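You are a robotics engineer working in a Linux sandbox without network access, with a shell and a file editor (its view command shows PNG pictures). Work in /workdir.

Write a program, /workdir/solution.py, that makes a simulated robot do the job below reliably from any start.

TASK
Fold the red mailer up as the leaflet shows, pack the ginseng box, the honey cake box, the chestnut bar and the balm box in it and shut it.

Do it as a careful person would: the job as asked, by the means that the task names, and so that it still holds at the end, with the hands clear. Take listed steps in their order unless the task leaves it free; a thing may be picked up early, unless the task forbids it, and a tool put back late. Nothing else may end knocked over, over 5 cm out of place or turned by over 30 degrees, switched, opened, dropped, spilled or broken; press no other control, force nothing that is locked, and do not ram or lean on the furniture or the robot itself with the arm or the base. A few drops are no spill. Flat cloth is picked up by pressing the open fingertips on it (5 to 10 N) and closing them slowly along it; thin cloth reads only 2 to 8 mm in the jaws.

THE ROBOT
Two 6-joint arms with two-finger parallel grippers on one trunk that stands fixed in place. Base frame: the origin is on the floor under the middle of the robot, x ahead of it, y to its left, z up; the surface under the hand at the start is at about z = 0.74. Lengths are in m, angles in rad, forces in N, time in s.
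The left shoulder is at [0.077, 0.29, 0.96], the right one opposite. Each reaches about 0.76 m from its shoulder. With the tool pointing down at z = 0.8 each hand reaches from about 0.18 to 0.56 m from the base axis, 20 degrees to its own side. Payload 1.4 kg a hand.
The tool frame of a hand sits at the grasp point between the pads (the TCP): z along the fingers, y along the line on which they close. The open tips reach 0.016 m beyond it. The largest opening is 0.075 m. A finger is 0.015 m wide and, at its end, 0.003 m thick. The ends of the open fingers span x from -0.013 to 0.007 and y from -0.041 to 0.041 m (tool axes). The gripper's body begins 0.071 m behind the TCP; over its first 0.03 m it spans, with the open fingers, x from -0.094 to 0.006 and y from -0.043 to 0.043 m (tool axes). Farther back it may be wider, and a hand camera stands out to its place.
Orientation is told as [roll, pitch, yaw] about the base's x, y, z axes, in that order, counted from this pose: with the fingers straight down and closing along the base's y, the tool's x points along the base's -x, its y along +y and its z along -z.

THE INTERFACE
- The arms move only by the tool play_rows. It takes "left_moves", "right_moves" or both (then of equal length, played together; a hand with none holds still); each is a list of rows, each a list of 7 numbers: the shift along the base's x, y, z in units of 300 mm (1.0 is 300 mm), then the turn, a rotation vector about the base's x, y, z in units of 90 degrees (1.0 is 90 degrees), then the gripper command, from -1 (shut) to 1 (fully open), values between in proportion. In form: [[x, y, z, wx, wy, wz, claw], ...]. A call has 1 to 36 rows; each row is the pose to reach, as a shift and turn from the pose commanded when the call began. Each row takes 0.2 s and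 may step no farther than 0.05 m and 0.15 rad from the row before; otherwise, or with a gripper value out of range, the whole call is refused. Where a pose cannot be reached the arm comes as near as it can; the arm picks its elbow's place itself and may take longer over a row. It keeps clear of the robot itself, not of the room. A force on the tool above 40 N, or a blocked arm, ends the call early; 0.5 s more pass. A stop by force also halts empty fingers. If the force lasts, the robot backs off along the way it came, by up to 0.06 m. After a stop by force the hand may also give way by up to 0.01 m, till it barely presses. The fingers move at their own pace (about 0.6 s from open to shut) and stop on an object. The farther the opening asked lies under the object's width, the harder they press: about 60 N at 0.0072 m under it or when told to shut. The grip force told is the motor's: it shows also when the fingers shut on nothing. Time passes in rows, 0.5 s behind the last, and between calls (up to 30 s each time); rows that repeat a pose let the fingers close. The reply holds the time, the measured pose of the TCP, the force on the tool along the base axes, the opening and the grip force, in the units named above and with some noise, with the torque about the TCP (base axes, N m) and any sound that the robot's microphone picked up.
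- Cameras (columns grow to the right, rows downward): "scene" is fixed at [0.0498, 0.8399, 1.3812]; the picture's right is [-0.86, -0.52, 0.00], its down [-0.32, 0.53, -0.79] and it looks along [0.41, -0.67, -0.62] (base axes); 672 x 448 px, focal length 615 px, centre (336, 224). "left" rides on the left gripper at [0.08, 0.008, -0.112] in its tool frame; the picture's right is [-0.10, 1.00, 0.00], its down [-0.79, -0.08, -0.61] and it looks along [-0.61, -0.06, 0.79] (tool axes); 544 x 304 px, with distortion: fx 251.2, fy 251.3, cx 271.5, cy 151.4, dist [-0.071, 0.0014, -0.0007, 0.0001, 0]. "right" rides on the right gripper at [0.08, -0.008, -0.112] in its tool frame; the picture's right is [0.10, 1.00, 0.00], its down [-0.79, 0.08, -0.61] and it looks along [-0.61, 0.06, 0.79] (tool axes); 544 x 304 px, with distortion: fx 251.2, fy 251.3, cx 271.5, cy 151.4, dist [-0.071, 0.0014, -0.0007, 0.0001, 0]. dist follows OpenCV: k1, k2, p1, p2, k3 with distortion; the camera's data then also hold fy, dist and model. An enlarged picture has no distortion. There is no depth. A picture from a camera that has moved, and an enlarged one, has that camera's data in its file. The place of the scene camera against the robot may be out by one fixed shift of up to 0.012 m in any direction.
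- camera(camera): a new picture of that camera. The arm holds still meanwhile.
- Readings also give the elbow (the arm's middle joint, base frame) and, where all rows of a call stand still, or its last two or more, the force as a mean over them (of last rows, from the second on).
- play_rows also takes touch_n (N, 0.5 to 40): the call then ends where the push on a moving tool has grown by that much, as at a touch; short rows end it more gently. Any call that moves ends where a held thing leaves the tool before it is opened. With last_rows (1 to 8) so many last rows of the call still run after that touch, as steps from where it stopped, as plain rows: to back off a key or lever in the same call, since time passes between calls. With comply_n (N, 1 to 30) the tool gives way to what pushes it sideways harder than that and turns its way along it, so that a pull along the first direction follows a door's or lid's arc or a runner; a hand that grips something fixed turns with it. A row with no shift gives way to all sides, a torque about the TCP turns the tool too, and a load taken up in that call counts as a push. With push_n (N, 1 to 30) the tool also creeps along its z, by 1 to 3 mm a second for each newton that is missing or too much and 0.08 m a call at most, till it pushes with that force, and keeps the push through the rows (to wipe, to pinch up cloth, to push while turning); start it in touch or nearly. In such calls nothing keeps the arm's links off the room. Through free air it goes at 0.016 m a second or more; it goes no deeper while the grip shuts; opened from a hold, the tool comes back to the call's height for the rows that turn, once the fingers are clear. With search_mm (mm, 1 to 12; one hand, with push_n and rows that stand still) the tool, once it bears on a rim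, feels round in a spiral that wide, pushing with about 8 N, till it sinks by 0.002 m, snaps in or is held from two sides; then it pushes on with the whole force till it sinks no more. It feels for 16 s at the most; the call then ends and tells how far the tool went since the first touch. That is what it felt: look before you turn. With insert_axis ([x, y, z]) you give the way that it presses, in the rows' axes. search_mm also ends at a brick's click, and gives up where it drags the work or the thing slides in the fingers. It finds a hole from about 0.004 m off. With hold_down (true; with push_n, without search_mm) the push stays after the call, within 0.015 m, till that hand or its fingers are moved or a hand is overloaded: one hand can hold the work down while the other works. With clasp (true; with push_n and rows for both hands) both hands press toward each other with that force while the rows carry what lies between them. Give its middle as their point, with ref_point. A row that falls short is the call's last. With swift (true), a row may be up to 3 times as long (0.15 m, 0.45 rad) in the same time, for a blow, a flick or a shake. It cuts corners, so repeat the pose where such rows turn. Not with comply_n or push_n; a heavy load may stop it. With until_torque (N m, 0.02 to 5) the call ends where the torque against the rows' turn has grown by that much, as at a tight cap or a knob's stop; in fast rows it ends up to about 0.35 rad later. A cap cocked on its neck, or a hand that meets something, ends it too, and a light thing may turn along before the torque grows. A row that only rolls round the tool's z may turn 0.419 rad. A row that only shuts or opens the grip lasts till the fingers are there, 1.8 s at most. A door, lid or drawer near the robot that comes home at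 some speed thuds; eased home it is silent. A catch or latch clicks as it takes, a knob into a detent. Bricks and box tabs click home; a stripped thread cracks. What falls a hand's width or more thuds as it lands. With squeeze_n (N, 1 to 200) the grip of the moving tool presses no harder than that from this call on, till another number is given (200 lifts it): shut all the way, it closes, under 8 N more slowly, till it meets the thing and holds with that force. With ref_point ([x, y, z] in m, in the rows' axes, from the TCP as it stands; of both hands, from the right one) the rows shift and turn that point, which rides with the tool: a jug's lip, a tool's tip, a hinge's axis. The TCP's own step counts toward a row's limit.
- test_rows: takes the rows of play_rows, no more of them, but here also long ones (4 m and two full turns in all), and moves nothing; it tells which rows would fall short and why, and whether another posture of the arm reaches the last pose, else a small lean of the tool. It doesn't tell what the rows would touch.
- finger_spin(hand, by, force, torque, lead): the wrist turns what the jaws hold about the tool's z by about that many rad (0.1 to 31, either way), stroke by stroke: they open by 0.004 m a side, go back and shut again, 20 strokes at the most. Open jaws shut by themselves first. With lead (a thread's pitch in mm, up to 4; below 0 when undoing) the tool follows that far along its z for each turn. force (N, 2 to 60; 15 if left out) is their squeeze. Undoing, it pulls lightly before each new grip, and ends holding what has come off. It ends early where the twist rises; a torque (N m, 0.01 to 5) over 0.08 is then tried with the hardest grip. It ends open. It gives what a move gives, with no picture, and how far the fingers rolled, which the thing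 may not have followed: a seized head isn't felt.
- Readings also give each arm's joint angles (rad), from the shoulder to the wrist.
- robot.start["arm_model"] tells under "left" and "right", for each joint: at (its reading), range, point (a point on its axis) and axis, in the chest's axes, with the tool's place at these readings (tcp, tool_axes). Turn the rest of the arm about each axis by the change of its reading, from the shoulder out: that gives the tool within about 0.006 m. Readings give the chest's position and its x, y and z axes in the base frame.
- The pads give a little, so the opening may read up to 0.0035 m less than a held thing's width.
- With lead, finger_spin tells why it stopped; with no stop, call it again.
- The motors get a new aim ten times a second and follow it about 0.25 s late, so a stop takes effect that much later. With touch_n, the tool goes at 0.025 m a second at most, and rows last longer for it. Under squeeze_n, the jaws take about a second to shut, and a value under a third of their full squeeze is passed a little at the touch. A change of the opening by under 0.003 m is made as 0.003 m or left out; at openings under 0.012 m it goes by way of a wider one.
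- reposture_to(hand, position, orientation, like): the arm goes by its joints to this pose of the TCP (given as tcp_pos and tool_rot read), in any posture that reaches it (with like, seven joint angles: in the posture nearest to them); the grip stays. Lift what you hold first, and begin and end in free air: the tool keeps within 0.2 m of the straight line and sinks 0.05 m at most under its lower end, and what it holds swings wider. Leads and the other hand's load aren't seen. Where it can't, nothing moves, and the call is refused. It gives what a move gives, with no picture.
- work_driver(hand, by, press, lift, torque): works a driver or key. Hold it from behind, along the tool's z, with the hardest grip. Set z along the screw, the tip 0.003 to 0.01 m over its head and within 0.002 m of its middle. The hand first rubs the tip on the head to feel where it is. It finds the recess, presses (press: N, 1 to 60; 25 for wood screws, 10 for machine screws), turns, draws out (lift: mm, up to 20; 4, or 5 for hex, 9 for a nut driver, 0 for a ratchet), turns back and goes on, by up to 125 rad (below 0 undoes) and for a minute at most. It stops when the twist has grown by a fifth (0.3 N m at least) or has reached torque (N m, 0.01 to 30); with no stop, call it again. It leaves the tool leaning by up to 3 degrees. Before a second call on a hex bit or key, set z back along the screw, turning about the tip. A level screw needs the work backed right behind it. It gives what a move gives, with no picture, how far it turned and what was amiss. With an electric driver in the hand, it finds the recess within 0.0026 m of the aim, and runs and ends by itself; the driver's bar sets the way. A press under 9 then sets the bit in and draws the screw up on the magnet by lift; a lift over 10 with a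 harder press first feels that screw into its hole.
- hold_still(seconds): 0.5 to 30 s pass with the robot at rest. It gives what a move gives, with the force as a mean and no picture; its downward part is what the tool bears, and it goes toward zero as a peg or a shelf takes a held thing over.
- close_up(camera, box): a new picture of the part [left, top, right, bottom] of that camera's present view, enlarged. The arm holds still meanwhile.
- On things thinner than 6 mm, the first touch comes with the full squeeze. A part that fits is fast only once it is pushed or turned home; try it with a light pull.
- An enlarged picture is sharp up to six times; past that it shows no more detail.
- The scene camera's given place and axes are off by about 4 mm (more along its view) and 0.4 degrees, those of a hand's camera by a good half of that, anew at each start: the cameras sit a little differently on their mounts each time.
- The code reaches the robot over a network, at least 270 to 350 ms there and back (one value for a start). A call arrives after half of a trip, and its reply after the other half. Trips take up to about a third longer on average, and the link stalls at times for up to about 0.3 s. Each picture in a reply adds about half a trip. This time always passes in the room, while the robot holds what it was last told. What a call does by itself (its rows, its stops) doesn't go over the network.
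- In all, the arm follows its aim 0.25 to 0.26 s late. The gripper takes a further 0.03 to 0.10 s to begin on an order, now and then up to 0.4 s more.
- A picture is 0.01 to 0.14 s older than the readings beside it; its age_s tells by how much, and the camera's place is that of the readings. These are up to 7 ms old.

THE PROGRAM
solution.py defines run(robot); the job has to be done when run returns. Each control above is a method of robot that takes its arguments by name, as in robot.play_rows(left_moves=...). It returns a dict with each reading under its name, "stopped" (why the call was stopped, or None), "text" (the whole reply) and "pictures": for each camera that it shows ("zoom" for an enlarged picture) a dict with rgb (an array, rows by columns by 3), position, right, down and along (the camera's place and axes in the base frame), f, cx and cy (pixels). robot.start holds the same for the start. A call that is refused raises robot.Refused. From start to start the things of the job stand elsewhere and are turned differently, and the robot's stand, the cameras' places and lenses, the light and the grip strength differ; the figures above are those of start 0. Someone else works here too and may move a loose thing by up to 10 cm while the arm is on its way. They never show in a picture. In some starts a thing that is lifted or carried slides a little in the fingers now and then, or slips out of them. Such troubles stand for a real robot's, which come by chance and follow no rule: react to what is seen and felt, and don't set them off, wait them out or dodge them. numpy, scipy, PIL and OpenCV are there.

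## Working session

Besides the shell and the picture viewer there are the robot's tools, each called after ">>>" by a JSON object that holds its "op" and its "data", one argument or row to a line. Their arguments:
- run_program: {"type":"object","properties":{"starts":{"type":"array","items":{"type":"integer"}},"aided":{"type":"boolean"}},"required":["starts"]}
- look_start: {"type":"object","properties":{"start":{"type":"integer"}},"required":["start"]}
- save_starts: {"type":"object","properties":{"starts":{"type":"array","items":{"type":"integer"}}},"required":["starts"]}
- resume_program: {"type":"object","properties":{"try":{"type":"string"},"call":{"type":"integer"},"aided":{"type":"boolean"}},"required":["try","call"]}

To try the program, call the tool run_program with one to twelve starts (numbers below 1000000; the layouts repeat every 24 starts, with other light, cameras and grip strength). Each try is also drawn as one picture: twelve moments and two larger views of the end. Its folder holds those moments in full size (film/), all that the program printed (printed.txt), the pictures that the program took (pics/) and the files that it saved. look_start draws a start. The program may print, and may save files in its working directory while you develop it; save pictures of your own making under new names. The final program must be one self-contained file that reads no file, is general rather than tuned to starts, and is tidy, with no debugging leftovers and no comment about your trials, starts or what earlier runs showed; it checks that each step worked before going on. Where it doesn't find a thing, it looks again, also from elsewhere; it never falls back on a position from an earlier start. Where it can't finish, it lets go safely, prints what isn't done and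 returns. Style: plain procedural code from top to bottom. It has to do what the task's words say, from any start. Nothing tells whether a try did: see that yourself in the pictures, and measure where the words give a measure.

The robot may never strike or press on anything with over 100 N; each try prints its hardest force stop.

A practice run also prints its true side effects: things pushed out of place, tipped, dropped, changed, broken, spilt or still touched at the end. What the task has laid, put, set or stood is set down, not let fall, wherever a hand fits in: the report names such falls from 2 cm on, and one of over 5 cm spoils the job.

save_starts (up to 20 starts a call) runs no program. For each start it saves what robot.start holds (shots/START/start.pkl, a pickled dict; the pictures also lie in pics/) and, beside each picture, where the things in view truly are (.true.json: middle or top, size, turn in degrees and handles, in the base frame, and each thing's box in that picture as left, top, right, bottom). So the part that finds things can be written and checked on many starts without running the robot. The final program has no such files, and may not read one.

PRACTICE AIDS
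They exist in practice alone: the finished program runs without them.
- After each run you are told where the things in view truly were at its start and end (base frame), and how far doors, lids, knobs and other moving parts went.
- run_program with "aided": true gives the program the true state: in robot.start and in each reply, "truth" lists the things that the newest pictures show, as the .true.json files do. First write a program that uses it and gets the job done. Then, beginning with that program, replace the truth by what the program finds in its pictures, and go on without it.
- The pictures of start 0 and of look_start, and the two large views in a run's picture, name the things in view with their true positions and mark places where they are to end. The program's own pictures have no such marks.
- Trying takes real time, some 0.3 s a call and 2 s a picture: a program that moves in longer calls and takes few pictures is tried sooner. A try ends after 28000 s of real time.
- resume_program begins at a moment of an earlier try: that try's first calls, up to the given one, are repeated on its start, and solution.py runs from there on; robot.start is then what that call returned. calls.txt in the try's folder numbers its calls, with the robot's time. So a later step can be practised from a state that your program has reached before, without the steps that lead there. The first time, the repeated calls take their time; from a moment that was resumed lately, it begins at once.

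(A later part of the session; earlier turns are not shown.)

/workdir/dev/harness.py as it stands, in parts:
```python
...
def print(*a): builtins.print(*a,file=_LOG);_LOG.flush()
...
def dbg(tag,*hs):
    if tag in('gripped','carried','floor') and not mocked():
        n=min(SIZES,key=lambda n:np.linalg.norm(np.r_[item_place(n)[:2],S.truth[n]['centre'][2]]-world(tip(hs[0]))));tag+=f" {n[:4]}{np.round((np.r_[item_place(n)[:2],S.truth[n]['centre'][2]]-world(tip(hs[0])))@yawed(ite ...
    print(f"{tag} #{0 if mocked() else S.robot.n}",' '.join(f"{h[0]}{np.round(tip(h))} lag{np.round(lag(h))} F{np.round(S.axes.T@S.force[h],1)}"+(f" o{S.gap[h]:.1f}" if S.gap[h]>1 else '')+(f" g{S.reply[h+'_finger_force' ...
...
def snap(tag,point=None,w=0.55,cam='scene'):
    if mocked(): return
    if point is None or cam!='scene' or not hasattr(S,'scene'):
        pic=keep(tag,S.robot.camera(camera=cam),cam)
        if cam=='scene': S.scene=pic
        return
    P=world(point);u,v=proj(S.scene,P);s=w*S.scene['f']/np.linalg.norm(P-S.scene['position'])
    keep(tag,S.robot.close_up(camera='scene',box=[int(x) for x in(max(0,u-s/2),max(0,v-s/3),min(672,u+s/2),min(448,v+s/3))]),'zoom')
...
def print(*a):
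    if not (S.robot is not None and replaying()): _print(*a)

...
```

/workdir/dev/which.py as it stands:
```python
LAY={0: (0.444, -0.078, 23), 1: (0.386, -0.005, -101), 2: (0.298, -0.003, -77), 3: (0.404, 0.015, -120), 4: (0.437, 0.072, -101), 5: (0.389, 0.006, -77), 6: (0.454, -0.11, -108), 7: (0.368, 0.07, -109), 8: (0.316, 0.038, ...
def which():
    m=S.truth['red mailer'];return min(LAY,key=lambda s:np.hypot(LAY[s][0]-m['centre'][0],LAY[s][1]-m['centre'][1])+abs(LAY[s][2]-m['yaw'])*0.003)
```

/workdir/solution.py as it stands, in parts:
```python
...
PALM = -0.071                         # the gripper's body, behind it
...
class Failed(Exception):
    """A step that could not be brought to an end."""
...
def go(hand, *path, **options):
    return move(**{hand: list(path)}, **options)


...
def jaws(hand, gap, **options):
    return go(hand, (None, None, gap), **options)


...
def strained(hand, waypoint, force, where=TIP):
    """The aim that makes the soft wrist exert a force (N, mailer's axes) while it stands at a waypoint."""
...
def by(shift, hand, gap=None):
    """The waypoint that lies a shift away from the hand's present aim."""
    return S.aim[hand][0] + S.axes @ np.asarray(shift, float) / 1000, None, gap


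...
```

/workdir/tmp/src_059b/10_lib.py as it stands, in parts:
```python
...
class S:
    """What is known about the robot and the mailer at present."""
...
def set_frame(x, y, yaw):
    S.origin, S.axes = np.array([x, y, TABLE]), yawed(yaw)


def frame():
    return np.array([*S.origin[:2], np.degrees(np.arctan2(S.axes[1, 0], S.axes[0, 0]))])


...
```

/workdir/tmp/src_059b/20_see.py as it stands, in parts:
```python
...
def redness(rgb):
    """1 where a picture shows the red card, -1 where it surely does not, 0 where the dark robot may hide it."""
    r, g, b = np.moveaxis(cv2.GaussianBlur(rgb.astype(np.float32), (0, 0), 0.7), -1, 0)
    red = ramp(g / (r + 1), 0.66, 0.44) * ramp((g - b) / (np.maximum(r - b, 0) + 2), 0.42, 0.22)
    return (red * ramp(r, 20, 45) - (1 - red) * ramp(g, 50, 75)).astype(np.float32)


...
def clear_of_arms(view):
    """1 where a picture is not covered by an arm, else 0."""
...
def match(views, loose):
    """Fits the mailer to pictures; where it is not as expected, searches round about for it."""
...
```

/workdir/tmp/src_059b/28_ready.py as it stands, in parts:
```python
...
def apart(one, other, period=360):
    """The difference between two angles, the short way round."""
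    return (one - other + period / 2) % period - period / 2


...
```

```bash
cd /workdir; for d in runs/0{58,59,60}_start*; do echo "${d:5} $(grep -E '^(lifted|down #[0-9]+ l\[ *-[45]|upright)' $d/log.txt | head -24 | sed -E 's/^lifted ([-0-9.]+ [-0-9]+) .*lag\[([^]]*)\].*\|M\[[^]]*\] *[-0-9]+ ?(tilt[0-9]+)?.*/(\1: \3/; s/^down.*\|M\[[^]]*\] *[-0-9]+ ?(tilt[0-9]+)?.*/>\1)/; s/^upright.*\|M(.*)/UP \1/' | tr -d '\n')"; done; grep -E "^(tie|layout|recal)" runs/060_start{106,99}/log.txt runs/058_start10/log.txt | cut -c1-220; sed -n 18,29p runs/060_start106/log.txt | cut -c1-200; sed -n 17,27p runs/060_start99/log.txt | cut -c1-220
```

```text
058_start1 (8 -1: tilt22>tilt3)UP [-9. 10. 19.] -1 tilt7
058_start10 (8 -1: tilt1>tilt1)UP [-1.  9. 19.] -0 tilt7
058_start12 (8 -1: tilt22>tilt4)UP [-2.  9. 17.] -2 tilt7
058_start14 (8 -1: tilt22>tilt3)UP [-11.  13.  17.] 1 tilt6
058_start15 (8 -1: tilt22>tilt3)UP [ 5.  6. 19.] -4 tilt7
058_start17 (8 -1: tilt1>tilt1)UP [-9.  5. 16.] -3 tilt6
058_start18 (8 -1: tilt2>tilt2)UP [ 2.  4. 21.] -0 tilt7
058_start2 (8 -1: tilt22>tilt3)UP [-11.  10.  18.] 1 tilt7
058_start22 (8 -1: tilt2>tilt2)UP [ 2.  6. 21.] 0 tilt7
058_start3 (8 -1: tilt1>tilt1)UP [-8.  6. 17.] -5 tilt7
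058_start5 (8 -1: tilt22>tilt3)UP [-8. 13. 20.] 1 tilt8
058_start6 
059_start72 (8 -1: tilt23>tilt3)UP [ 2.  8. 20.] 1 tilt7
059_start76 (8 -1: tilt22>tilt4)UP [-9.  9. 19.] -0 tilt8
059_start79 (8 -1: tilt22>tilt4)UP [-8.  9. 17.] -2 tilt6
059_start80 (8 -1: tilt22>tilt4)UP [-9.  7. 18.] -1 tilt8
059_start81 (8 -1: tilt22>tilt4)UP [-8.  8. 18.] 0 tilt8
059_start83 (8 -1: tilt22>tilt4)UP [-9.  8. 17.] -2 tilt7
059_start85 (8 -1: tilt22>tilt4)UP [-5. 14. 20.] 1 tilt8
059_start88 (8 -1: >)(9 -2: tilt22>tilt3)UP [ 5.  2. 20.] -6 tilt7
059_start91 (8 -1: tilt22>tilt4)UP [-13.   7.  17.] -2 tilt7
059_start92 (8 -1: tilt22>tilt4)UP [-13.   7.  17.] -2 tilt8
059_start93 (8 -1: >)(9 -2: tilt1>tilt1)UP [ 5.  3. 21.] -5 tilt7
059_start95 (8 -1: tilt2>tilt2)UP [-2.  7. 20.] -2 tilt7
060_start101 (8 -1: tilt22>tilt3)UP [-6. 14. 20.] 1 tilt8
060_start102 UP [ 5.  5. 17.] -4 tilt7
060_start106 (8 -1: >)(9 -2: >)(7 0: >)(9.5 1: tilt23>tilt4)(8 -3: tilt28>tilt9)(7 -2: tilt31>tilt11)UP [12. -4. 13.] -18 tilt5
060_start108 (8 -1: tilt22>tilt3)UP [-5.  7. 18.] -2 tilt7
060_start110 (8 -1: tilt22>tilt4)UP [-10.  10.  18.] -0 tilt7
060_start111 (8 -1: tilt22>tilt4)UP [ 7.  4. 19.] -4 tilt7
060_start113 (8 -1: tilt22>tilt3)UP [-7.  4. 17.] -3 tilt8
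060_start114 (8 -1: tilt22>tilt4)UP [ 3.  7. 22.] -2 tilt8
060_start118 (8 -1: tilt22>tilt3)UP [ 2.  9. 21.] -0 tilt7
060_start97 (8 -1: tilt22>tilt4)UP [-9.  7. 18.] -1 tilt7
060_start98 (8 -1: tilt22>tilt3)UP [-10.  11.  18.] 0 tilt7
060_start99 (8 -1: tilt1>tilt1)UP [-7.  6. 18.] -5 tilt8
runs/060_start106/log.txt:tie [0.6 1.  0.2] [-0.1  0.3 -0.3 -2.1  0.6 -3.2] [-0.   0.1  0.4  1.2  1.2  2.1]
runs/060_start106/log.txt:layout 10 table [ 180.  744. -590.  554.] easel [540. 110.] gins[-11.  14.] hone[-2. -1.] ches[-1. -0.] balm[ 3. -4.]
runs/060_start106/log.txt:recal #80 t161 err [ 0.2 -0.3  0. ]  
runs/060_start106/log.txt:tie [0.5 0.8 0.2] [-0.1  0.3 -0.3 -2.1  0.5 -3.2] [-0.   0.2  0.4  1.3  1.2  2.2]
runs/060_start99/log.txt:tie [ 0.5 -8.1  0.8] [-0.1  0.2  0.3  2.1  1.7  0.7] [ 0.2 -0.1 -0.1 -6.1  0.4  2.6]
runs/060_start99/log.txt:layout 3 table [ 228.  792. -550.  594.] easel [600. 158.] gins[-11.   7.] hone[-0.  5.] ches[-3. -5.] balm[ 2. -0.]
runs/060_start99/log.txt:recal #78 t146 err [ 0.1 -0.9 -0.4]  
runs/060_start99/log.txt:tie [ 0.9 -8.8  0.3] [-0.1  0.3  0.3  2.1  1.7  0.6] [ 0.2 -0.1 -0.1 -6.1  0.4  2.5]
runs/058_start10/log.txt:tie [2.6 2.6 0.4] [ 0.1  0.3 -0.4 -2.   0.5 -3. ] [0.1 0.1 0.2 1.5 1.3 2.1]
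runs/058_start10/log.txt:layout 10 table [ 180.  744. -590.  554.] easel [540. 114.] gins[-12.  13.] hone[-2.  1.] ches[-0.  2.] balm[ 4. -5.]
runs/058_start10/log.txt:recal #82 t174 err [-0.1 -0.6  0.5]  
runs/058_start10/log.txt:tie [1.9 2.1 0.9] [ 0.   0.3 -0.5 -2.   0.5 -3. ] [0.1 0.1 0.2 1.5 1.3 2.1]
tie [0.5 0.8 0.2] [-0.1  0.3 -0.3 -2.1  0.5 -3.2] [-0.   0.2  0.4  1.3  1.2  2.2]
== get_ready t161 #80   |M[0. 0. 2.] 0
held #89 l[ -52 -132  0] lag[ 1 -0 -5] F[-0.7 -2 12.2] r[34 99 -1] lag[ 37 -23 -35] F[-1.7 2.5 20.8]  |M[-2. -1.  1.] -1
lifted 8 -1 #91 l[-39 -81 77] lag[-0 -1 0] F[ 0.4 -0.3 0.3]  |M[-2. -1.  2.] -1
down #92 l[ -52 -146  16] lag[ 2 -1 0] F[-0.1 -0.4 -0.3]  |M[-2. -1.  2.] -1
10 #97 l[-44 -82 55] lag[-1 1 2] F[ 0.5 -0 -0.8] o75.1  |M[-2. -1.  2.] -1
85 #98 l[-50 83 191] lag[ 0 1 -0] F[0.1 2.1 0 ] o75.1 r[33 96 -2] lag[ 38 -20 -34] F[-2.8 0.6 24.2]  |M[-2. -1.  2.] -1
pinched #101 l[-49 -50 132] lag[0 1 1] F[-0.1 0.7 -0.3]  |M[-2. -1.  2.] -1
held #116 l[ -50 -132  0] lag[ 1 -0 -6] F[ 1.1 -0.2 14.4] r[ 33 100 -0] lag[ 37 -28 -34] F[-2  4.6 19.4]  |M[-3. -0.  2.] -1
lifted 9 -2 #118 l[-37 -77 76] lag[-1 -0 -0] F[-0.2 -0.5 -0.6]  |M[-3. -0.  2.] -1
down #119 l[ -51 -145  16] lag[ 0 -2 1] F[ 0.2 1 -0.1]  |M[-3. -0.  2.] -1
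10 #124 l[-43 -83 55] lag[-3 1 2] F[-0.4 -0.7 -0.5] o75.1  |M[-3. -0.  2.] -1
tie [ 0.9 -8.8  0.3] [-0.1  0.3  0.3  2.1  1.7  0.6] [ 0.2 -0.1 -0.1 -6.1  0.4  2.5]
== get_ready t146 #78   |M[0. 0. 2.] 0
held #87 l[ -50 -132  -3] lag[ 1 -0 -5] F[ 1.3 -1.1 16.4] r[ 34 100  1] lag[ 37 -21 -37] F[-0.7 1.6 18.6]  |M[-2. -2.  2.] -1
lifted 8 -1 #89 l[-40 -79 73] lag[-0 2 1] F[-0  0.9 0.1] bw=1 |M[-3. -1.  3.] -1 tilt1
down #90 l[ -52 -146  14] lag[ 1 -1 -0] F[-1.5 -1  1 ] bw=1 |M[-3. -1.  3.] -1 tilt1
10 #95 l[-48 -88 50] lag[ 4 10 6] F[-0.7 -2.1 -1.1] o75.0 bw=10 fw=1 row=1 |M[-3.  0. 14.] -1 tilt10
85 #96 l[-50 79 187] lag[-1 6 2] F[0.7 0.8 0.6] o75.0 r[34 98 -0] lag[ 38 -20 -35] F[-0.2 1.2 23.5] bw=81 fw=4 row=1 |M[-2. 55. 67.] -2 tilt81
pinched #99 l[-47 -39 135] lag[ -2 -10 -4] F[-0.6 2.5 0.2] o2.5 g54 T0.05 bw=49 fw=12 low=1 row=1 |M[-2. 22. 52.] -1 tilt49
upright #104 l[-58 -59 60] lag[ 8 -7 -2] F[-2.1 -1  1.4] o2.5 g54 T0.30 bw=38 fw=80 lfe=-2 low=2 |M[-7.  6. 18.] -5 tilt8
opened #111 l[-50 -60 45] lag[ 4 11 1] F[-0.4 -2.5 0.1] o12.5 r[83 20 2] lag[ 22 -0 -17] F[ 0.3 -0.1 14.6] bw=37 fw=82 lfe=-1 |M[-1.  3.  1.] -7
flat #123 l[-44  2 26] lag[ 9 17 -3] F[-0.7 -2.5 9.5] o55.5 r[83 20 2] lag[ 22 -1 -17] F[-0.6 0.4 14.6] bw=37 fw=138 lfe=-6 rfe=-6 |M[-1.  5.  1.] -8
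```

```bash
cd /workdir; sed -n 71,80p runs/060_start106/log.txt | cut -c1-240; sed -n 134,141p runs/060_start106/log.txt | cut -c1-240; cat > tmp/l1.py <<'E'
import glob,pickle,sys,time
for f in sorted(glob.glob('/workdir/src/*.py')): exec(open(f).read())
np.set_printoptions(precision=1,suppress=True,linewidth=200)
def load(run,n):
    views=[]
    for k in (n-2,n-1,n):
        d=pickle.load(open(glob.glob(f'/workdir/runs/{run}/v{k:03d}_*.pkl')[0],'rb'));S.errors=d['errors'];S.pos,S.rot,S.gap=d['pos'],d['rot'],d['gap'];S.folds=dict(d['folds']);set_frame(*d['frame'])
        v=d['view'];v['clear'],red=clear_of_arms(v),redness(v['rgb']);v['red']=np.maximum(red,red*v['clear']);v['small']=cv2.resize(v['red'],None,fx=.25,fy=.25,interpolation=cv2.INTER_AREA);views.append(v)
    return views,d['place']
def err(t): e=(frame()-t)*(1e3,1e3,1);e[2]=apart(e[2],0);return e
if __name__=='__main__':
  for run,n,loose in (('060_start99',129,('front','back')),('060_start106',273,('front','back')),('060_start99',257,('back',)),('060_start99',165,('front','back')),('060_start101',None,0)):
    if not n: continue
    v,t=load(run,n);print(run,n,'before',err(t))
    for i in range(3): t0=time.time();q=match(v,loose);print('   ',err(t),{k:round(S.folds[k]) for k in loose},round(q,3),round(time.time()-t0,1))
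E
python3 tmp/l1.py
```

```text
pass2 #282 r[80 14 89] lag[-2 -6 -1] F[0.7 2.4 1.4] lbe=1 l=6 rlw=1 |M[-10. -13.   2.] -3
pressed #290 l[-167 -24  4] lag[-24 -4 -21] F[ 0.4 -0.7 19.2] r[104 34  8] lag[ 2 -11  1] F[0.3 2 2.2] bw=90 rbe=2 rlw=2 |M[ -9. -25.   1.] -8
look 0.03 #295 t720 err [-0.5  1.8  1. ] front=81/83 back=66/89 
under #298 l[-156 -16  4] lag[-23 -7 -21] F[ 0.8 -0.5 18.2] r[ 76 193 23] lag[ 2 2 -2] F[ 0.7 -0.6 -0.3] bw=67 fw=83 lwt=2 rbe=1 rlw=1 |M[1. 1. 2.] -1
pass2 #299 r[73 11 92] lag[ 5 -3 -4] F[0.8 1 1.8] lwt=2 l=2 rbe=1 rlw=1 |M[1. 1. 2.] -1
pressed #306 l[-156 -16  4] lag[-23 -7 -21] F[-0.1 -0.3 18.8] r[82 23 39] lag[ 22 -9 -18] F[-0.8 0.9 6.4] bw=143 lbe=-14 lwt=2 rbe=-14 rlw=1 |M[0. 1. 1.] -1
look 0.02 #311 t770 err [ 1.7 -0.3 -0.4] front=76/83 back=130/129 
== raise_walls t779 #312  lbe=-1 lwt=1 rbe=-1 rlw=1 |M[ 1. -2.  2.] 0
look 0.02 #327 t809 err [-0.4  0.4  0.1] front=80/83 back=80/80 
120 #329 l[-89 23 19] lag[2 2 2] F[-0.1 -0.4 0 ] bw=80 fw=83 lbe=117 lwt=1 rbe=-1 |M[0. 0. 1.] -0
sight #523 balm 0.88 1.01 at [ 258.7 -374.   312.6] err [-3.2  1.4  0.4] z9 tilt0
plan balm box [ 259. -374.  493.] [ 260. -370.  463.] -14 0
gripped balm[ 3. -2.  4.]t0 #527 r[ 360 -133  5] lag[-1 -3 1] F[0.1 0.4 0.8] o35.5 g15 T-0.02 fw=90 llw=1 low=90 lwt=91 rfe=90 riw=89 row=90 rwt=90 |M[-1.  1.  1.] 0
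sight #534 balm 0.85 0.75 at [ 262.7 -370.3  282. ] err [-3.6  0.7 -0.2] z9 tilt0
   !! stopped in row 9 (right hand): the force on the tool passed its limit at 40 N (the readings are from after the stop); the commanded pose is 
gripped balm[5. 1. 3.]t0 #538 r[ 357 -127  6] lag[-0 -0 0] F[0 0.2 0.2] o35.5 g16 T0.00 fw=90 llw=1 low=90 lwt=91 rfe=90 riw=89 row=90 rwt=90 |M[-1.  1.  1.] 0
carried balm[ 3. -1.  3.]t1 #540 r[53 5 39] lag[-1 0 1] F[ 0.8 -1.1 0.5] o35.5 g16 T-0.01 bw=89 fw=90 lwt=91 rbe=90 rfe=90 riw=89 rlw=-1 row=90 rwt=90 |M[-1.  1.  1.] 0
floor balm[ 3. -0.  3.]t0 #541 r[53 4 9] lag[0 0 0] F[-0.2 -0.2 1.3] o35.5 g16 T-0.04 bw=89 fw=90 llw=1 rbe=90 rfe=90 riw=89 rlw=-1 row=90 rwt=90 |M[-1.  1.  1.] 0
060_start99 129 before [-5.3 -0.4  7.7]
    [ 5.8 -4.5  1.8] {'front': 80, 'back': 35} 0.022 0.9
    [ 4.4 -2.9  1.2] {'front': 80, 'back': 34} 0.021 0.8
    [ 4.2 -2.6  1.2] {'front': 80, 'back': 34} 0.022 0.7
060_start106 273 before [10.7  9.3 18.8]
    [  7.9 -14.4   3.4] {'front': 83, 'back': 32} 0.024 4.0
    [ 3.6 -8.6  1.7] {'front': 83, 'back': 33} 0.019 0.6
    [ 1.8 -5.2  0.8] {'front': 84, 'back': 33} 0.017 0.6
060_start99 257 before [-0.6  2.9 -0.7]
    [ 0.5  4.7 -0.7] {'back': 81} 0.025 0.5
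    [ 0.8  4.7 -0.7] {'back': 81} 0.025 0.5
    [ 0.8  4.7 -0.7] {'back': 81} 0.025 0.7
060_start99 165 before [ 0.1  2.1 -0.3]
    [ 2.1  3.6 -0.2] {'front': 75, 'back': 75} 0.019 0.6
    [ 2.6  3.7 -0.1] {'front': 74, 'back': 75} 0.018 1.0
    [ 2.8  3.7 -0.1] {'front': 74, 'back': 75} 0.018 1.0
```

```bash
cd /workdir; python3 - <<'E'
import pickle,glob
for d in sorted(glob.glob('runs/060_start*')+glob.glob('runs/059_start*')):
    f=open(d+'/rec.pkl','rb');n=0;prev=None
    while 1:
        try: name,r=pickle.load(f)
        except EOFError: break
        s=r.get('stopped')
        if s and 'changed by as much' not in s and 'left the tool' not in s: print(d[5:],n,name,s[:330],[round(x,3) for x in r['right_tcp_pos']],[round(x,2) for x in r['right_tool_rot']],r['right_ft_force'],r['right_joint angles'])
        n+=1
E
sed -n 530,538p runs/060_start106/calls.txt | cut -c1-200; grep -c OOR runs/060_start*/log.txt
```

```text
059_start93 361 play_rows stopped in row 2 (left hand): the force on the tool passed its limit at 40 N (the readings are from after the stop); the commanded pose is now the measured one [0.392, -0.106, 0.784] [0.13, -0.93, -0.09] [-0.4, -1.2, 0.1] [0.677, 0.443, 0.0, 2.529, -0.674, 2.042, 0.482]
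060_start106 237 play_rows stopped in row 7 (left hand): the force on the tool passed its limit at 44 N (the readings are from after the stop); the commanded pose is now the measured one [0.45, -0.095, 0.76] [0.26, 0.52, -1.63] [2.3, -0.7, 4.0] [0.258, 0.703, 0.0, 2.135, -0.133, 1.189, 2.046]
060_start106 239 play_rows stopped in row 14 (left hand): the force on the tool passed its limit at 41 N (the readings are from after the stop) (hand on the robot's body); the commanded pose is now the measured one [0.451, -0.093, 0.761] [0.26, 0.53, -1.63] [0.5, -1.2, 4.9] [0.262, 0.709, 0.0, 2.136, -0.152, 1.18, 2.056]
060_start106 536 play_rows stopped in row 9 (right hand): the force on the tool passed its limit at 40 N (the readings are from after the stop); the commanded pose is now the measured one [0.257, -0.363, 0.759] [-0.01, -0.52, -1.32] [0.4, 0.6, 3.8] [-0.101, 0.143, 0.0, 2.758, 0.051, 2.061, 1.176]
530 1258.2 s play_rows
531 1259.6 s play_rows
532 1260.9 s play_rows
533 1262.6 s play_rows
534 1262.9 s camera
535 1266.1 s play_rows
536 1268.7 s play_rows
537 1269.7 s play_rows
538 1272.9 s play_rows
runs/060_start101/log.txt:0
runs/060_start102/log.txt:0
runs/060_start106/log.txt:8
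runs/060_start108/log.txt:0
runs/060_start110/log.txt:2
runs/060_start111/log.txt:0
runs/060_start113/log.txt:0
runs/060_start114/log.txt:0
runs/060_start118/log.txt:0
runs/060_start97/log.txt:0
runs/060_start98/log.txt:0
runs/060_start99/log.txt:0
```

```bash
cd /workdir; cp -r src tmp/src_060; cat > dev/tabs.py <<'E'
def press_tabs(hand, clicks):
    jaws(hand, 13, rest=2)
    go(hand, by((0, 0, -22), hand), step=3, touch_n=6)
    touching = S.pos[hand], S.rot[hand], None
    for squeeze, down in ((20, 18), (35, 18), (12, 18), (60, 18), (25, 21), (15, 21)):
        go(hand, strained(hand, touching, (0, 0, -down), PALM), step=10, rest=1)
        dbg('pressed', hand)
        if S.clicks > clicks:
            break
        for newtons in (squeeze, 9, 5):
            jaws(hand, 0, rest=3, squeeze_n=newtons);dbg(f'  sq{newtons}', hand)
        jaws(hand, 12.5, rest=2, squeeze_n=200)
    snap('tabs',(-100,0,50),0.25);snap('tabs',cam='left');snap('tabs',cam='right')
    raise Failed('test over')
def withdraw(): pass
E
cat src/*.py dev/harness.py dev/which.py dev/tabs.py > solution.py; python3 -m py_compile solution.py; sed -n 270,279p runs/060_start99/calls.txt
```

```text
270 590.6 s play_rows
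271 593.7 s play_rows
272 595.1 s play_rows
273 597.3 s play_rows
274 599.7 s play_rows
275 601.3 s play_rows
276 602.5 s play_rows
277 604.1 s play_rows
278 605.9 s play_rows
279 607.6 s play_rows
```

>>> {"op": "resume_program", "data": {
  "try": "060_start99",
  "call": 273,
  "aided": true
}}

```text
start 99: the program ran to its end; ended at 659 s after 22 calls; force stops 0; side effects: new year box front is still touched; new year box left side is still touched; new year box left roll is still touched; picture: runs/061_start99/film.png
truly, at the start (base frame, m): red mailer middle [0.404, 0.015, 0.741], turned -120.0 degrees; ginseng box middle [0.495, 0.322, 0.749], turned -164.0 degrees; red mailer inside top [0.408, 0.013, 0.743], turned -120.0 degrees; honey cake box middle [0.333, 0.414, 0.749], turned 158.0 degrees; chestnut bar middle [0.457, -0.37, 0.748], turned -7.0 degrees; balm box middle [0.566, -0.268, 0.749], turned -164.0 degrees; red mailer right outer wall middle [0.335, -0.107, 0.741], turned to 0.0 degrees (shut 90.0, open 0.0); red mailer right wall top middle [0.318, -0.137, 0.741], turned to 0.0 degrees (shut 90.0, open 0.0); red mailer right front ear middle [0.254, -0.054, 0.741], turned to -0.0 degrees (shut 90.0, open 0.0); red mailer right inner wall middle [0.301, -0.167, 0.741], turned to 0.0 degrees (shut 90.0, open 0.0); red mailer front wall middle [0.319, 0.063, 0.741], turned to 0.0 degrees (shut 90.0, open 0.0); red mailer left front ear middle [0.387, 0.18, 0.741], turned to -0.0 degrees (shut 90.0, open 0.0); red mailer right back ear middle [0.422, -0.15, 0.741], turned to 0.0 degrees (shut 90.0, open 0.0); red mailer left outer wall middle [0.473, 0.137, 0.741], turned to 0.0 degrees (shut 90.0, open 0.0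); red mailer back wall middle [0.49, -0.033, 0.741], turned to -0.0 degrees (shut 90.0, open 0.0); red mailer left wall top middle [0.49, 0.167, 0.741], turned to 0.0 degrees (shut 90.0, open 0.0)
truly, at the end (base frame, m): red mailer middle [0.373, -0.001, 0.741], turned -89.0 degrees; ginseng box middle [0.495, 0.322, 0.749], turned -164.0 degrees; red mailer inside top [0.377, -0.001, 0.743], turned -89.0 degrees; honey cake box middle [0.333, 0.414, 0.749], turned 158.0 degrees; red mailer left inner wall middle [0.371, 0.1, 0.775], turned to 98.4 degrees (shut 90.0, open 0.0); red mailer left outer wall middle [0.371, 0.107, 0.773], turned to 89.6 degrees (shut 90.0, open 0.0); red mailer left back ear middle [0.408, 0.104, 0.773], turned to 89.6 degrees (shut 90.0, open 0.0); red mailer left wall top middle [0.371, 0.104, 0.805], turned to 80.8 degrees (shut 90.0, open 0.0); red mailer left front ear middle [0.334, 0.103, 0.772], turned to 89.6 degrees (shut 90.0, open 0.0); red mailer right front ear middle [0.338, -0.107, 0.772], turned to 90.1 degrees (shut 90.0, open 0.0); red mailer front wall middle [0.306, -0.003, 0.773], turned to 90.2 degrees (shut 90.0, open 0.0); red mailer right outer wall middle [0.375, -0.135, 0.76], turned to 36.1 degrees (shut 90.0, open 0.0); red mailer right back ear middle [0.412, -0.106, 0.773], turned to 88.9 degrees (shut 90.0, open 0.0); red mailer left lid wing middle [0.44, 0.12, 0.871], turned to 1.4 degrees (shut 90.0, open 0.0); red mailer back wall middle [0.44, 0.0, 0.773], turned to 87.7 degrees (shut 90.0, open 0.0); red mailer lid middle [0.443, 0.0, 0.869], turned to 0.8 degrees (shut 90.0, open 0.0)
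truly, parts that move: red mailer right outer wall turns from 90 (shut) to 0 (open) degrees: 0 at the start, 0 to 81 on the way, 36.1 at the end; red mailer right wall top turns from 90 (shut) to 0 (open) degrees: 0 at the start, -0.1 to 6.6 on the way, 1.1 at the end; red mailer right front ear turns from 90 (shut) to 0 (open) degrees: -0 at the start, -5.7 to 151.8 on the way, 90.1 at the end; red mailer right inner wall turns from 90 (shut) to 0 (open) degrees: 0 at the start, 0 to 5.8 on the way, 1.2 at the end; red mailer front wall turns from 90 (shut) to 0 (open) degrees: 0 at the start, 0 to 137.6 on the way, 90.2 at the end; red mailer left front ear turns from 90 (shut) to 0 (open) degrees: -0 at the start, -5.7 to 150.8 on the way, 89.6 at the end; red mailer right back ear turns from 90 (shut) to 0 (open) degrees: 0 at the start, -5.5 to 150.3 on the way, 88.9 at the end; red mailer left outer wall turns from 90 (shut) to 0 (open) degrees: 0 at the start, -0.1 to 90.5 on the way, 89.6 at the end
```

```bash
cd /workdir; cut -c1-210 runs/061_start99/log.txt; sed -n 59,66p runs/060_start99/log.txt | cut -c1-100; grep -E "^(deep|shut|pressed|eased|home|   !! heard)" runs/060_start{101,98}/log.txt | grep -E "l\[|heard" | cut -d: -f2- | cut -c1-170 | head -40
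```

```text
resumed (np.float64(0.00019999999999997797), '/workdir/runs/060_start99/rec.idx', 273)
shut #273 l[-103  28  28] lag[-2 -6 -7] F[1.1 0.6 5.6] o8.5 g54 T0.10 fw=90 lbe=90 lfe=90 liw=112 llw=2 low=90 lwt=68 rbe=89 rfe=90 row=36 |M[ 4. -1.  2.] -0
pressed #277 l[-103  25  18] lag[-11 -17 -18] F[-3 -8.9 29.4] o13.0 fw=90 lbe=90 lfe=90 liw=106 low=90 lwt=70 rbe=89 rfe=90 row=36 rwt=1 |M[4. 0. 1.] -0
  sq20 #278 l[-103  25  17] lag[-11 -17 -18] F[-5.6 -8.5 30.6] o12.0 g17 T-0.50 fw=90 lbe=91 lfe=92 liw=106 low=90 lwt=69 rbe=89 rfe=90 row=36 rwt=1 |M[4. 0. 1.] -0
  sq9 #279 l[-103  26  18] lag[-11 -18 -19] F[-4.2 -9.7 27.6] o12.0 g10 T-0.20 fw=90 lbe=91 lfe=91 liw=107 low=90 lwt=69 rbe=89 rfe=90 row=36 rwt=1 |M[4. 0. 1.] -0
  sq5 #280 l[-103  26  18] lag[-11 -18 -19] F[-4.1 -9.9 29.7] o12.0 g6 T-0.08 fw=90 lbe=91 lfe=91 liw=107 low=90 lwt=69 rbe=89 rfe=90 row=36 rwt=1 |M[4. 0. 1.] -0
pressed #282 l[-102  27  19] lag[-11 -19 -19] F[-2.9 -8.7 28.6] o13.0 fw=90 lbe=91 lfe=91 liw=107 low=90 lwt=69 rbe=89 rfe=90 row=36 rwt=1 |M[4. 0. 1.] -0
  sq35 #283 l[-103  26  18] lag[-11 -18 -19] F[ -8.1 -10.7 28.5] o9.7 g33 T-0.75 fw=90 lbe=91 lfe=91 liw=110 low=90 lwt=69 rbe=89 rfe=90 row=36 rwt=1 |M[4. 0. 1.] -0
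  sq9 #284 l[-103  27  18] lag[-11 -19 -19] F[ -7.6 -10  28.4] o9.5 g33 T-0.61 fw=90 lbe=91 lfe=91 liw=110 low=90 lwt=69 rbe=89 rfe=90 row=36 rwt=1 |M[4. 0. 1.] -0
  sq5 #285 l[-103  27  19] lag[-11 -19 -20] F[-5.9 -8.8 29 ] o9.0 g30 T-0.26 fw=90 lbe=90 lfe=90 liw=110 low=90 lwt=70 rbe=89 rfe=90 row=36 rwt=1 |M[4. 0. 1.] -0
pressed #287 l[-102  27  19] lag[-12 -19 -20] F[-2.7 -6.6 27.1] o13.0 fw=90 lbe=90 lfe=90 liw=108 low=90 lwt=70 rbe=89 rfe=90 row=36 rwt=1 |M[4. 0. 1.] -0
  sq12 #288 l[-103  28  19] lag[-10 -20 -20] F[-3.1 -6.7 26.7] o9.0 g19 T0.01 fw=90 lbe=90 lfe=90 liw=106 low=90 lwt=74 rbe=89 rfe=90 row=36 rwt=1 |M[4. 0. 1.] -0
  sq9 #289 l[-103  28  19] lag[-10 -20 -20] F[-2.8 -5.4 25.8] o9.0 g19 T0.01 fw=90 lbe=90 lfe=90 liw=105 low=90 lwt=75 rbe=89 rfe=90 row=36 rwt=1 |M[4. 0. 1.] -0
  sq5 #290 l[-103  28  19] lag[-10 -20 -20] F[-2.3 -6.7 25.3] o9.0 g18 T0.07 fw=90 lbe=90 lfe=90 liw=104 low=90 lwt=76 rbe=89 rfe=90 row=36 rwt=1 |M[4. 1. 1.] -0
   !! heard: click, click
pressed #292 l[-102  28  19] lag[-12 -20 -20] F[ 0 -3.7 19.4] o13.0 fw=90 lbe=90 lfe=90 liw=98 llw=1 low=90 lwt=81 rbe=89 rfe=90 row=36 |M[4. 1. 1.] -0
Stopped: test over. Not done: folding and locking the side walls, packing the items, folding the wings and the tuck flap, shutting the lid
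pressed #277 l[-102  26  19] lag[ -8 -13 -14] F[-2.3 -6.8 23.7] o13.0 fw=90 lbe=90 lfe=90 liw=106 lo
eased #280 l[-102  26  19] lag[ -8 -13 -14] F[-3 -3.6 23.5] o11.2 g8 T-0.13 fw=90 lbe=91 lfe=91 liw=
pressed #282 l[-102  28  21] lag[-4 -8 -8] F[-1.6 -2.8 9.2] o12.5 fw=90 lbe=90 lfe=91 liw=108 low=90
eased #285 l[-103  28  21] lag[-3 -8 -8] F[-0.6 -2.9 8.4] o8.5 g34 T-0.02 fw=90 lbe=90 lfe=90 liw=11
pressed #287 l[-102  27  19] lag[ -8 -14 -14] F[-2 -5.8 20.9] o13.0 fw=90 lbe=90 lfe=90 liw=106 low=
eased #290 l[-102  28  20] lag[ -8 -14 -14] F[-1.4 -2.4 19.9] o11.5 g9 T-0.09 fw=90 lbe=91 lfe=90 li
pressed #292 l[-101  29  22] lag[-4 -8 -7] F[-0.4 0  6 ] o12.7 fw=90 lbe=91 lfe=90 liw=108 low=90 lw
eased #295 l[-102  28  22] lag[-3 -8 -7] F[-0.7 -1.9 6 ] o9.2 g6 T0.03 fw=90 lbe=90 lfe=90 liw=111 l
pressed #168 l[-163 -21  1] lag[-20  7 -17] F[-0.6 -1.3 20.2] r[83 23 38] lag[ 12 -9 -16] F[-2.9 1.6 7.5] bw=144 lbe=-17 lfe=-1 lwt=1 l=2 rbe=-17 rlw=1 |M[-4.  0.  1.] 1
deep #285 l[-93 30 32] lag[-4 -8 -8] F[1.2 0.3 3 ] o30.8 bw=86 fw=89 lbe=90 lfe=90 liw=50 llw=2 low=90 lwt=99 rbe=88 rfe=89 row=35 |M[4. 1. 1.] -0
shut #287 l[-100  31  31] lag[ -5 -9 -10] F[-4.2 -5.2 10.4] o14.9 g56 T-0.85 bw=85 fw=89 lbe=90 lfe=90 liw=95 llw=2 low=90 lwt=75 rbe=88 rfe=89 row=35 |M[4. 2. 1.] -0
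shut #289 l[-103  29  26] lag[-2 -7 -7] F[0.2 2.3 1.6] o8.5 g57 T0.19 fw=89 lbe=90 lfe=90 liw=110 llw=2 low=90 lwt=70 rbe=88 rfe=89 row=35 rwt=1 |M[4. 2. 2.] -0
pressed #293 l[-101  27  22] lag[ -8 -12 -15] F[-2.5 -2.9 15 ] o13.1 g3 T-0.20 bw=85 fw=89 lbe=90 lfe=90 liw=105 llw=1 low=90 lwt=70 rbe=88 rfe=89 row=35 |M[4. 2. 1.] -0
eased #296 l[-101  27  22] lag[ -8 -12 -15] F[-2.7 -1.4 18 ] o11.5 g9 T-0.16 bw=85 fw=89 lbe=90 lfe=90 liw=107 llw=1 low=90 lwt=69 rbe=88 rfe=89 row=35 |M[4. 2. 1.] -0
pressed #298 l[-101  29  24] lag[-4 -7 -9] F[-1.4 -0.4 6.5] o13.0 bw=85 fw=89 lbe=90 lfe=91 liw=108 llw=1 low=90 lwt=69 rbe=88 rfe=89 row=35 |M[4. 2. 1.] -0
eased #301 l[-102  28  24] lag[-3 -7 -8] F[-1.4 -0.8 5.4] o8.6 g41 T0.09 fw=88 lbe=90 lfe=90 liw=108 llw=1 low=90 lwt=72 rbe=88 rfe=89 row=35 rwt=1 |M[3. 2. 1.] -0
pressed #303 l[-103  28  22] lag[ -7 -13 -15] F[-2.2 -3 14.8] o12.8 bw=85 fw=88 lbe=90 lfe=90 liw=107 llw=1 low=90 lwt=70 rbe=88 rfe=89 row=35 |M[3. 2. 1.] -0
eased #306 l[-102  28  23] lag[ -7 -13 -15] F[-3.6 -2.6 16.1] o10.8 g7 T-0.26 bw=85 fw=88 lbe=90 lfe=91 liw=109 llw=1 low=90 lwt=69 rbe=88 rfe=89 row=35 |M[3. 2. 1.] -0
pressed #308 l[-101  29  24] lag[-3 -7 -8] F[1.1 1.4 2.8] o13.7 bw=85 fw=88 lbe=90 lfe=90 liw=108 llw=1 low=90 lwt=70 rbe=88 rfe=89 row=35 |M[3. 3. 1.] -0
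eased #311 l[-103  29  24] lag[-1 -7 -7] F[ 1 -0.1 4.5] o9.2 g6 T0.11 fw=88 lbe=90 lfe=90 liw=108 llw=1 low=90 lwt=72 rbe=88 rfe=89 row=35 rwt=1 |M[3. 3. 1.] 1
pressed #313 l[-104  28  22] lag[ -6 -13 -15] F[-3.1 -5 18.8] o12.4 fw=88 lbe=90 lfe=90 liw=109 llw=1 low=90 lwt=70 rbe=88 rfe=89 row=35 rwt=1 |M[3. 3. 1.] -0
eased #316 l[-103  28  22] lag[ -6 -13 -15] F[-1.5 -2.4 12.3] o8.8 g24 T0.01 fw=88 lbe=90 lfe=90 liw=107 llw=1 low=90 lwt=73 rbe=88 rfe=89 row=35 rwt=1 |M[3. 3. 1.] 1
   !! heard: click, click
pressed #318 l[-102  29  23] lag[-3 -7 -7] F[-1 -1.5 5.6] o13.0 bw=88 fw=88 lbe=90 lfe=90 liw=98 llw=1 low=90 lwt=81 rbe=88 rfe=89 row=35 |M[3. 3. 1.] 1
home #319 l[-103  28  20] lag[ -9 -16 -17] F[-0.3 -2.2 14.8] o13.0 r[ 64 -66 41] lag[ 7 -7 -6] F[ 0.5 0.1 16.2] o2.5 g58 T0.10 bw=88 fw=88 lbe=90 lfe=90 liw=94 llw=1 low=
   !! heard: click, click
home #352 l[-63 -68 40] lag[-8 -6 -6] F[-0.6 0.1 18.4] o2.5 g57 T0.11 r[104 20 16] lag[ 9 -17 -17] F[ 0.7 -4.7 18.2] o12.8 fw=89 lbe=90 lfe=90 liw=94 low=90 lwt=85 rbe=90
deeper #534 l[ 26 -37 82] lag[-2 -3 -3] F[ 0.1 -2.2 2.6] o53.3 r[38 74 40] lag[ 0 -9 2] F[0.1 3.3 0 ] bw=91 fw=90 l=75 rbe=90 rfe=90 riw=90 rlw=89 row=90 rwt=89 tf=101 |M
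eased #535 l[ 26 -47 78] lag[ -1 -11 -3] F[0.5 2.4 1.6] o75.1 r[37 77 41] lag[ 0 0 -1] F[ 0.2 0.1 -0.8] bw=91 fw=90 l=75 rbe=90 rfe=90 riw=90 rlw=89 row=90 rwt=89 tf=100 
pressed #541 l[ 21 -49 57] lag[-11 -14 -9] F[-1.2 -1.8 12 ] o74.9 bw=91 fw=89 l=91 rbe=90 rfe=90 riw=90 rlw=89 row=90 rwt=89 tf=88 |M[-0. -2.  1.] -3
pressed #170 l[-163 -21  3] lag[-19  8 -17] F[-0.7 -1.7 18.4] r[82 22 39] lag[ 10 -4 -14] F[-2  1.2 8.1] lbe=-16 lfe=-1 lwt=1 rbe=-16 rlw=1 |M[-3.  0.  1.] 0
deep #290 l[-94 29 30] lag[-2 -7 -6] F[0.8 1.5 3.7] o31.6 bw=86 fw=90 lbe=90 lfe=90 liw=51 llw=2 low=90 lwt=99 rfe=91 row=36 |M[0. 1. 1.] 0
shut #292 l[-104  31  30] lag[-1 -9 -9] F[-1 -1.9 6.2] o8.6 g52 T-0.06 fw=90 lbe=90 lfe=90 liw=110 llw=1 low=90 lwt=70 rbe=90 rfe=91 row=36 |M[1. 2. 1.] -1
pressed #296 l[-104  22  20] lag[ -7 -11 -13] F[-1.3 -3.7 18 ] o12.9 fw=90 lbe=90 lfe=90 liw=106 low=90 lwt=70 rbe=90 rfe=91 row=36 rwt=1 |M[1. 2. 1.] -1
eased #299 l[-105  22  20] lag[ -7 -11 -13] F[-3.6 -2.8 17.3] o9.7 g20 T-0.45 fw=90 lbe=91 lfe=91 liw=110 low=90 lwt=69 rbe=90 rfe=91 row=36 rwt=1 |M[1. 2. 1.] -1
pressed #301 l[-104  23  21] lag[-4 -6 -7] F[ 0.6 -2.1 7.6] o12.9 fw=90 lbe=90 lfe=90 liw=109 low=90 lwt=70 rbe=90 rfe=91 row=36 rwt=1 |M[1. 2. 1.] -1
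eased #304 l[-105  23  21] lag[-3 -5 -7] F[-1 -2.5 5.3] o8.6 g36 T-0.08 fw=89 lbe=90 lfe=90 liw=104 low=90 lwt=76 rbe=90 rfe=91 row=36 rwt=1 |M[1. 2. 1.] -1
   !! heard: click, click
pressed #306 l[-104  21  19] lag[ -7 -10 -11] F[ 0.2 -2 14.3] o12.9 fw=90 lbe=90 lfe=90 liw=97 low=90 lwt=83 rbe=90 rfe=91 row=36 rwt=1 |M[1. 2. 1.] -1
home #307 l[-104  21  18] lag[ -9 -13 -14] F[-0.4 -3.7 15.4] o12.9 r[ 65 -66 41] lag[ 7 -7 -4] F[-0.6 0.3 12 ] o2.7 g52 T-0.08 fw=90 lbe=90 lfe=90 liw=93 low=90 lwt=87 rb
   !! heard: click, click
home #340 l[-65 -69 40] lag[-8 -6 -6] F[-0.3 -1.2 15.4] o2.7 g52 T0.02 r[104 26 19] lag[ 9 -18 -18] F[ 1.8 -6 23.7] o12.9 fw=89 lfe=90 liw=93 low=90 lwt=87 rbe=90 rfe=90 
deeper #507 l[ 27 -36 83] lag[-3 -6 -4] F[-0.3 -2  4.4] o49.1 g4 T-0.03 r[38 73 42] lag[-0 -6 0] F[0.7 1.9 0.1] bw=91 fw=90 l=74 rbe=90 rfe=90 riw=89 rlw=91 row=90 rwt=90
eased #508 l[ 28 -46 80] lag[ -3 -12 -4] F[-0.6 2  2 ] o74.9 r[39 76 41] lag[-1 1 1] F[ 0  0 -0.7] bw=91 fw=90 l=75 rbe=90 rfe=90 riw=89 rlw=91 row=90 rwt=90 tf=101 |M[-1
pressed #515 l[ 22 -50 57] lag[-17 -21 -12] F[ 0.3 -1.6 14.1] o74.9 bw=91 fw=89 l=91 rbe=90 rfe=90 riw=89 rlw=91 row=90 rwt=90 tf=89 |M[-1. -1.  1.] -0
```

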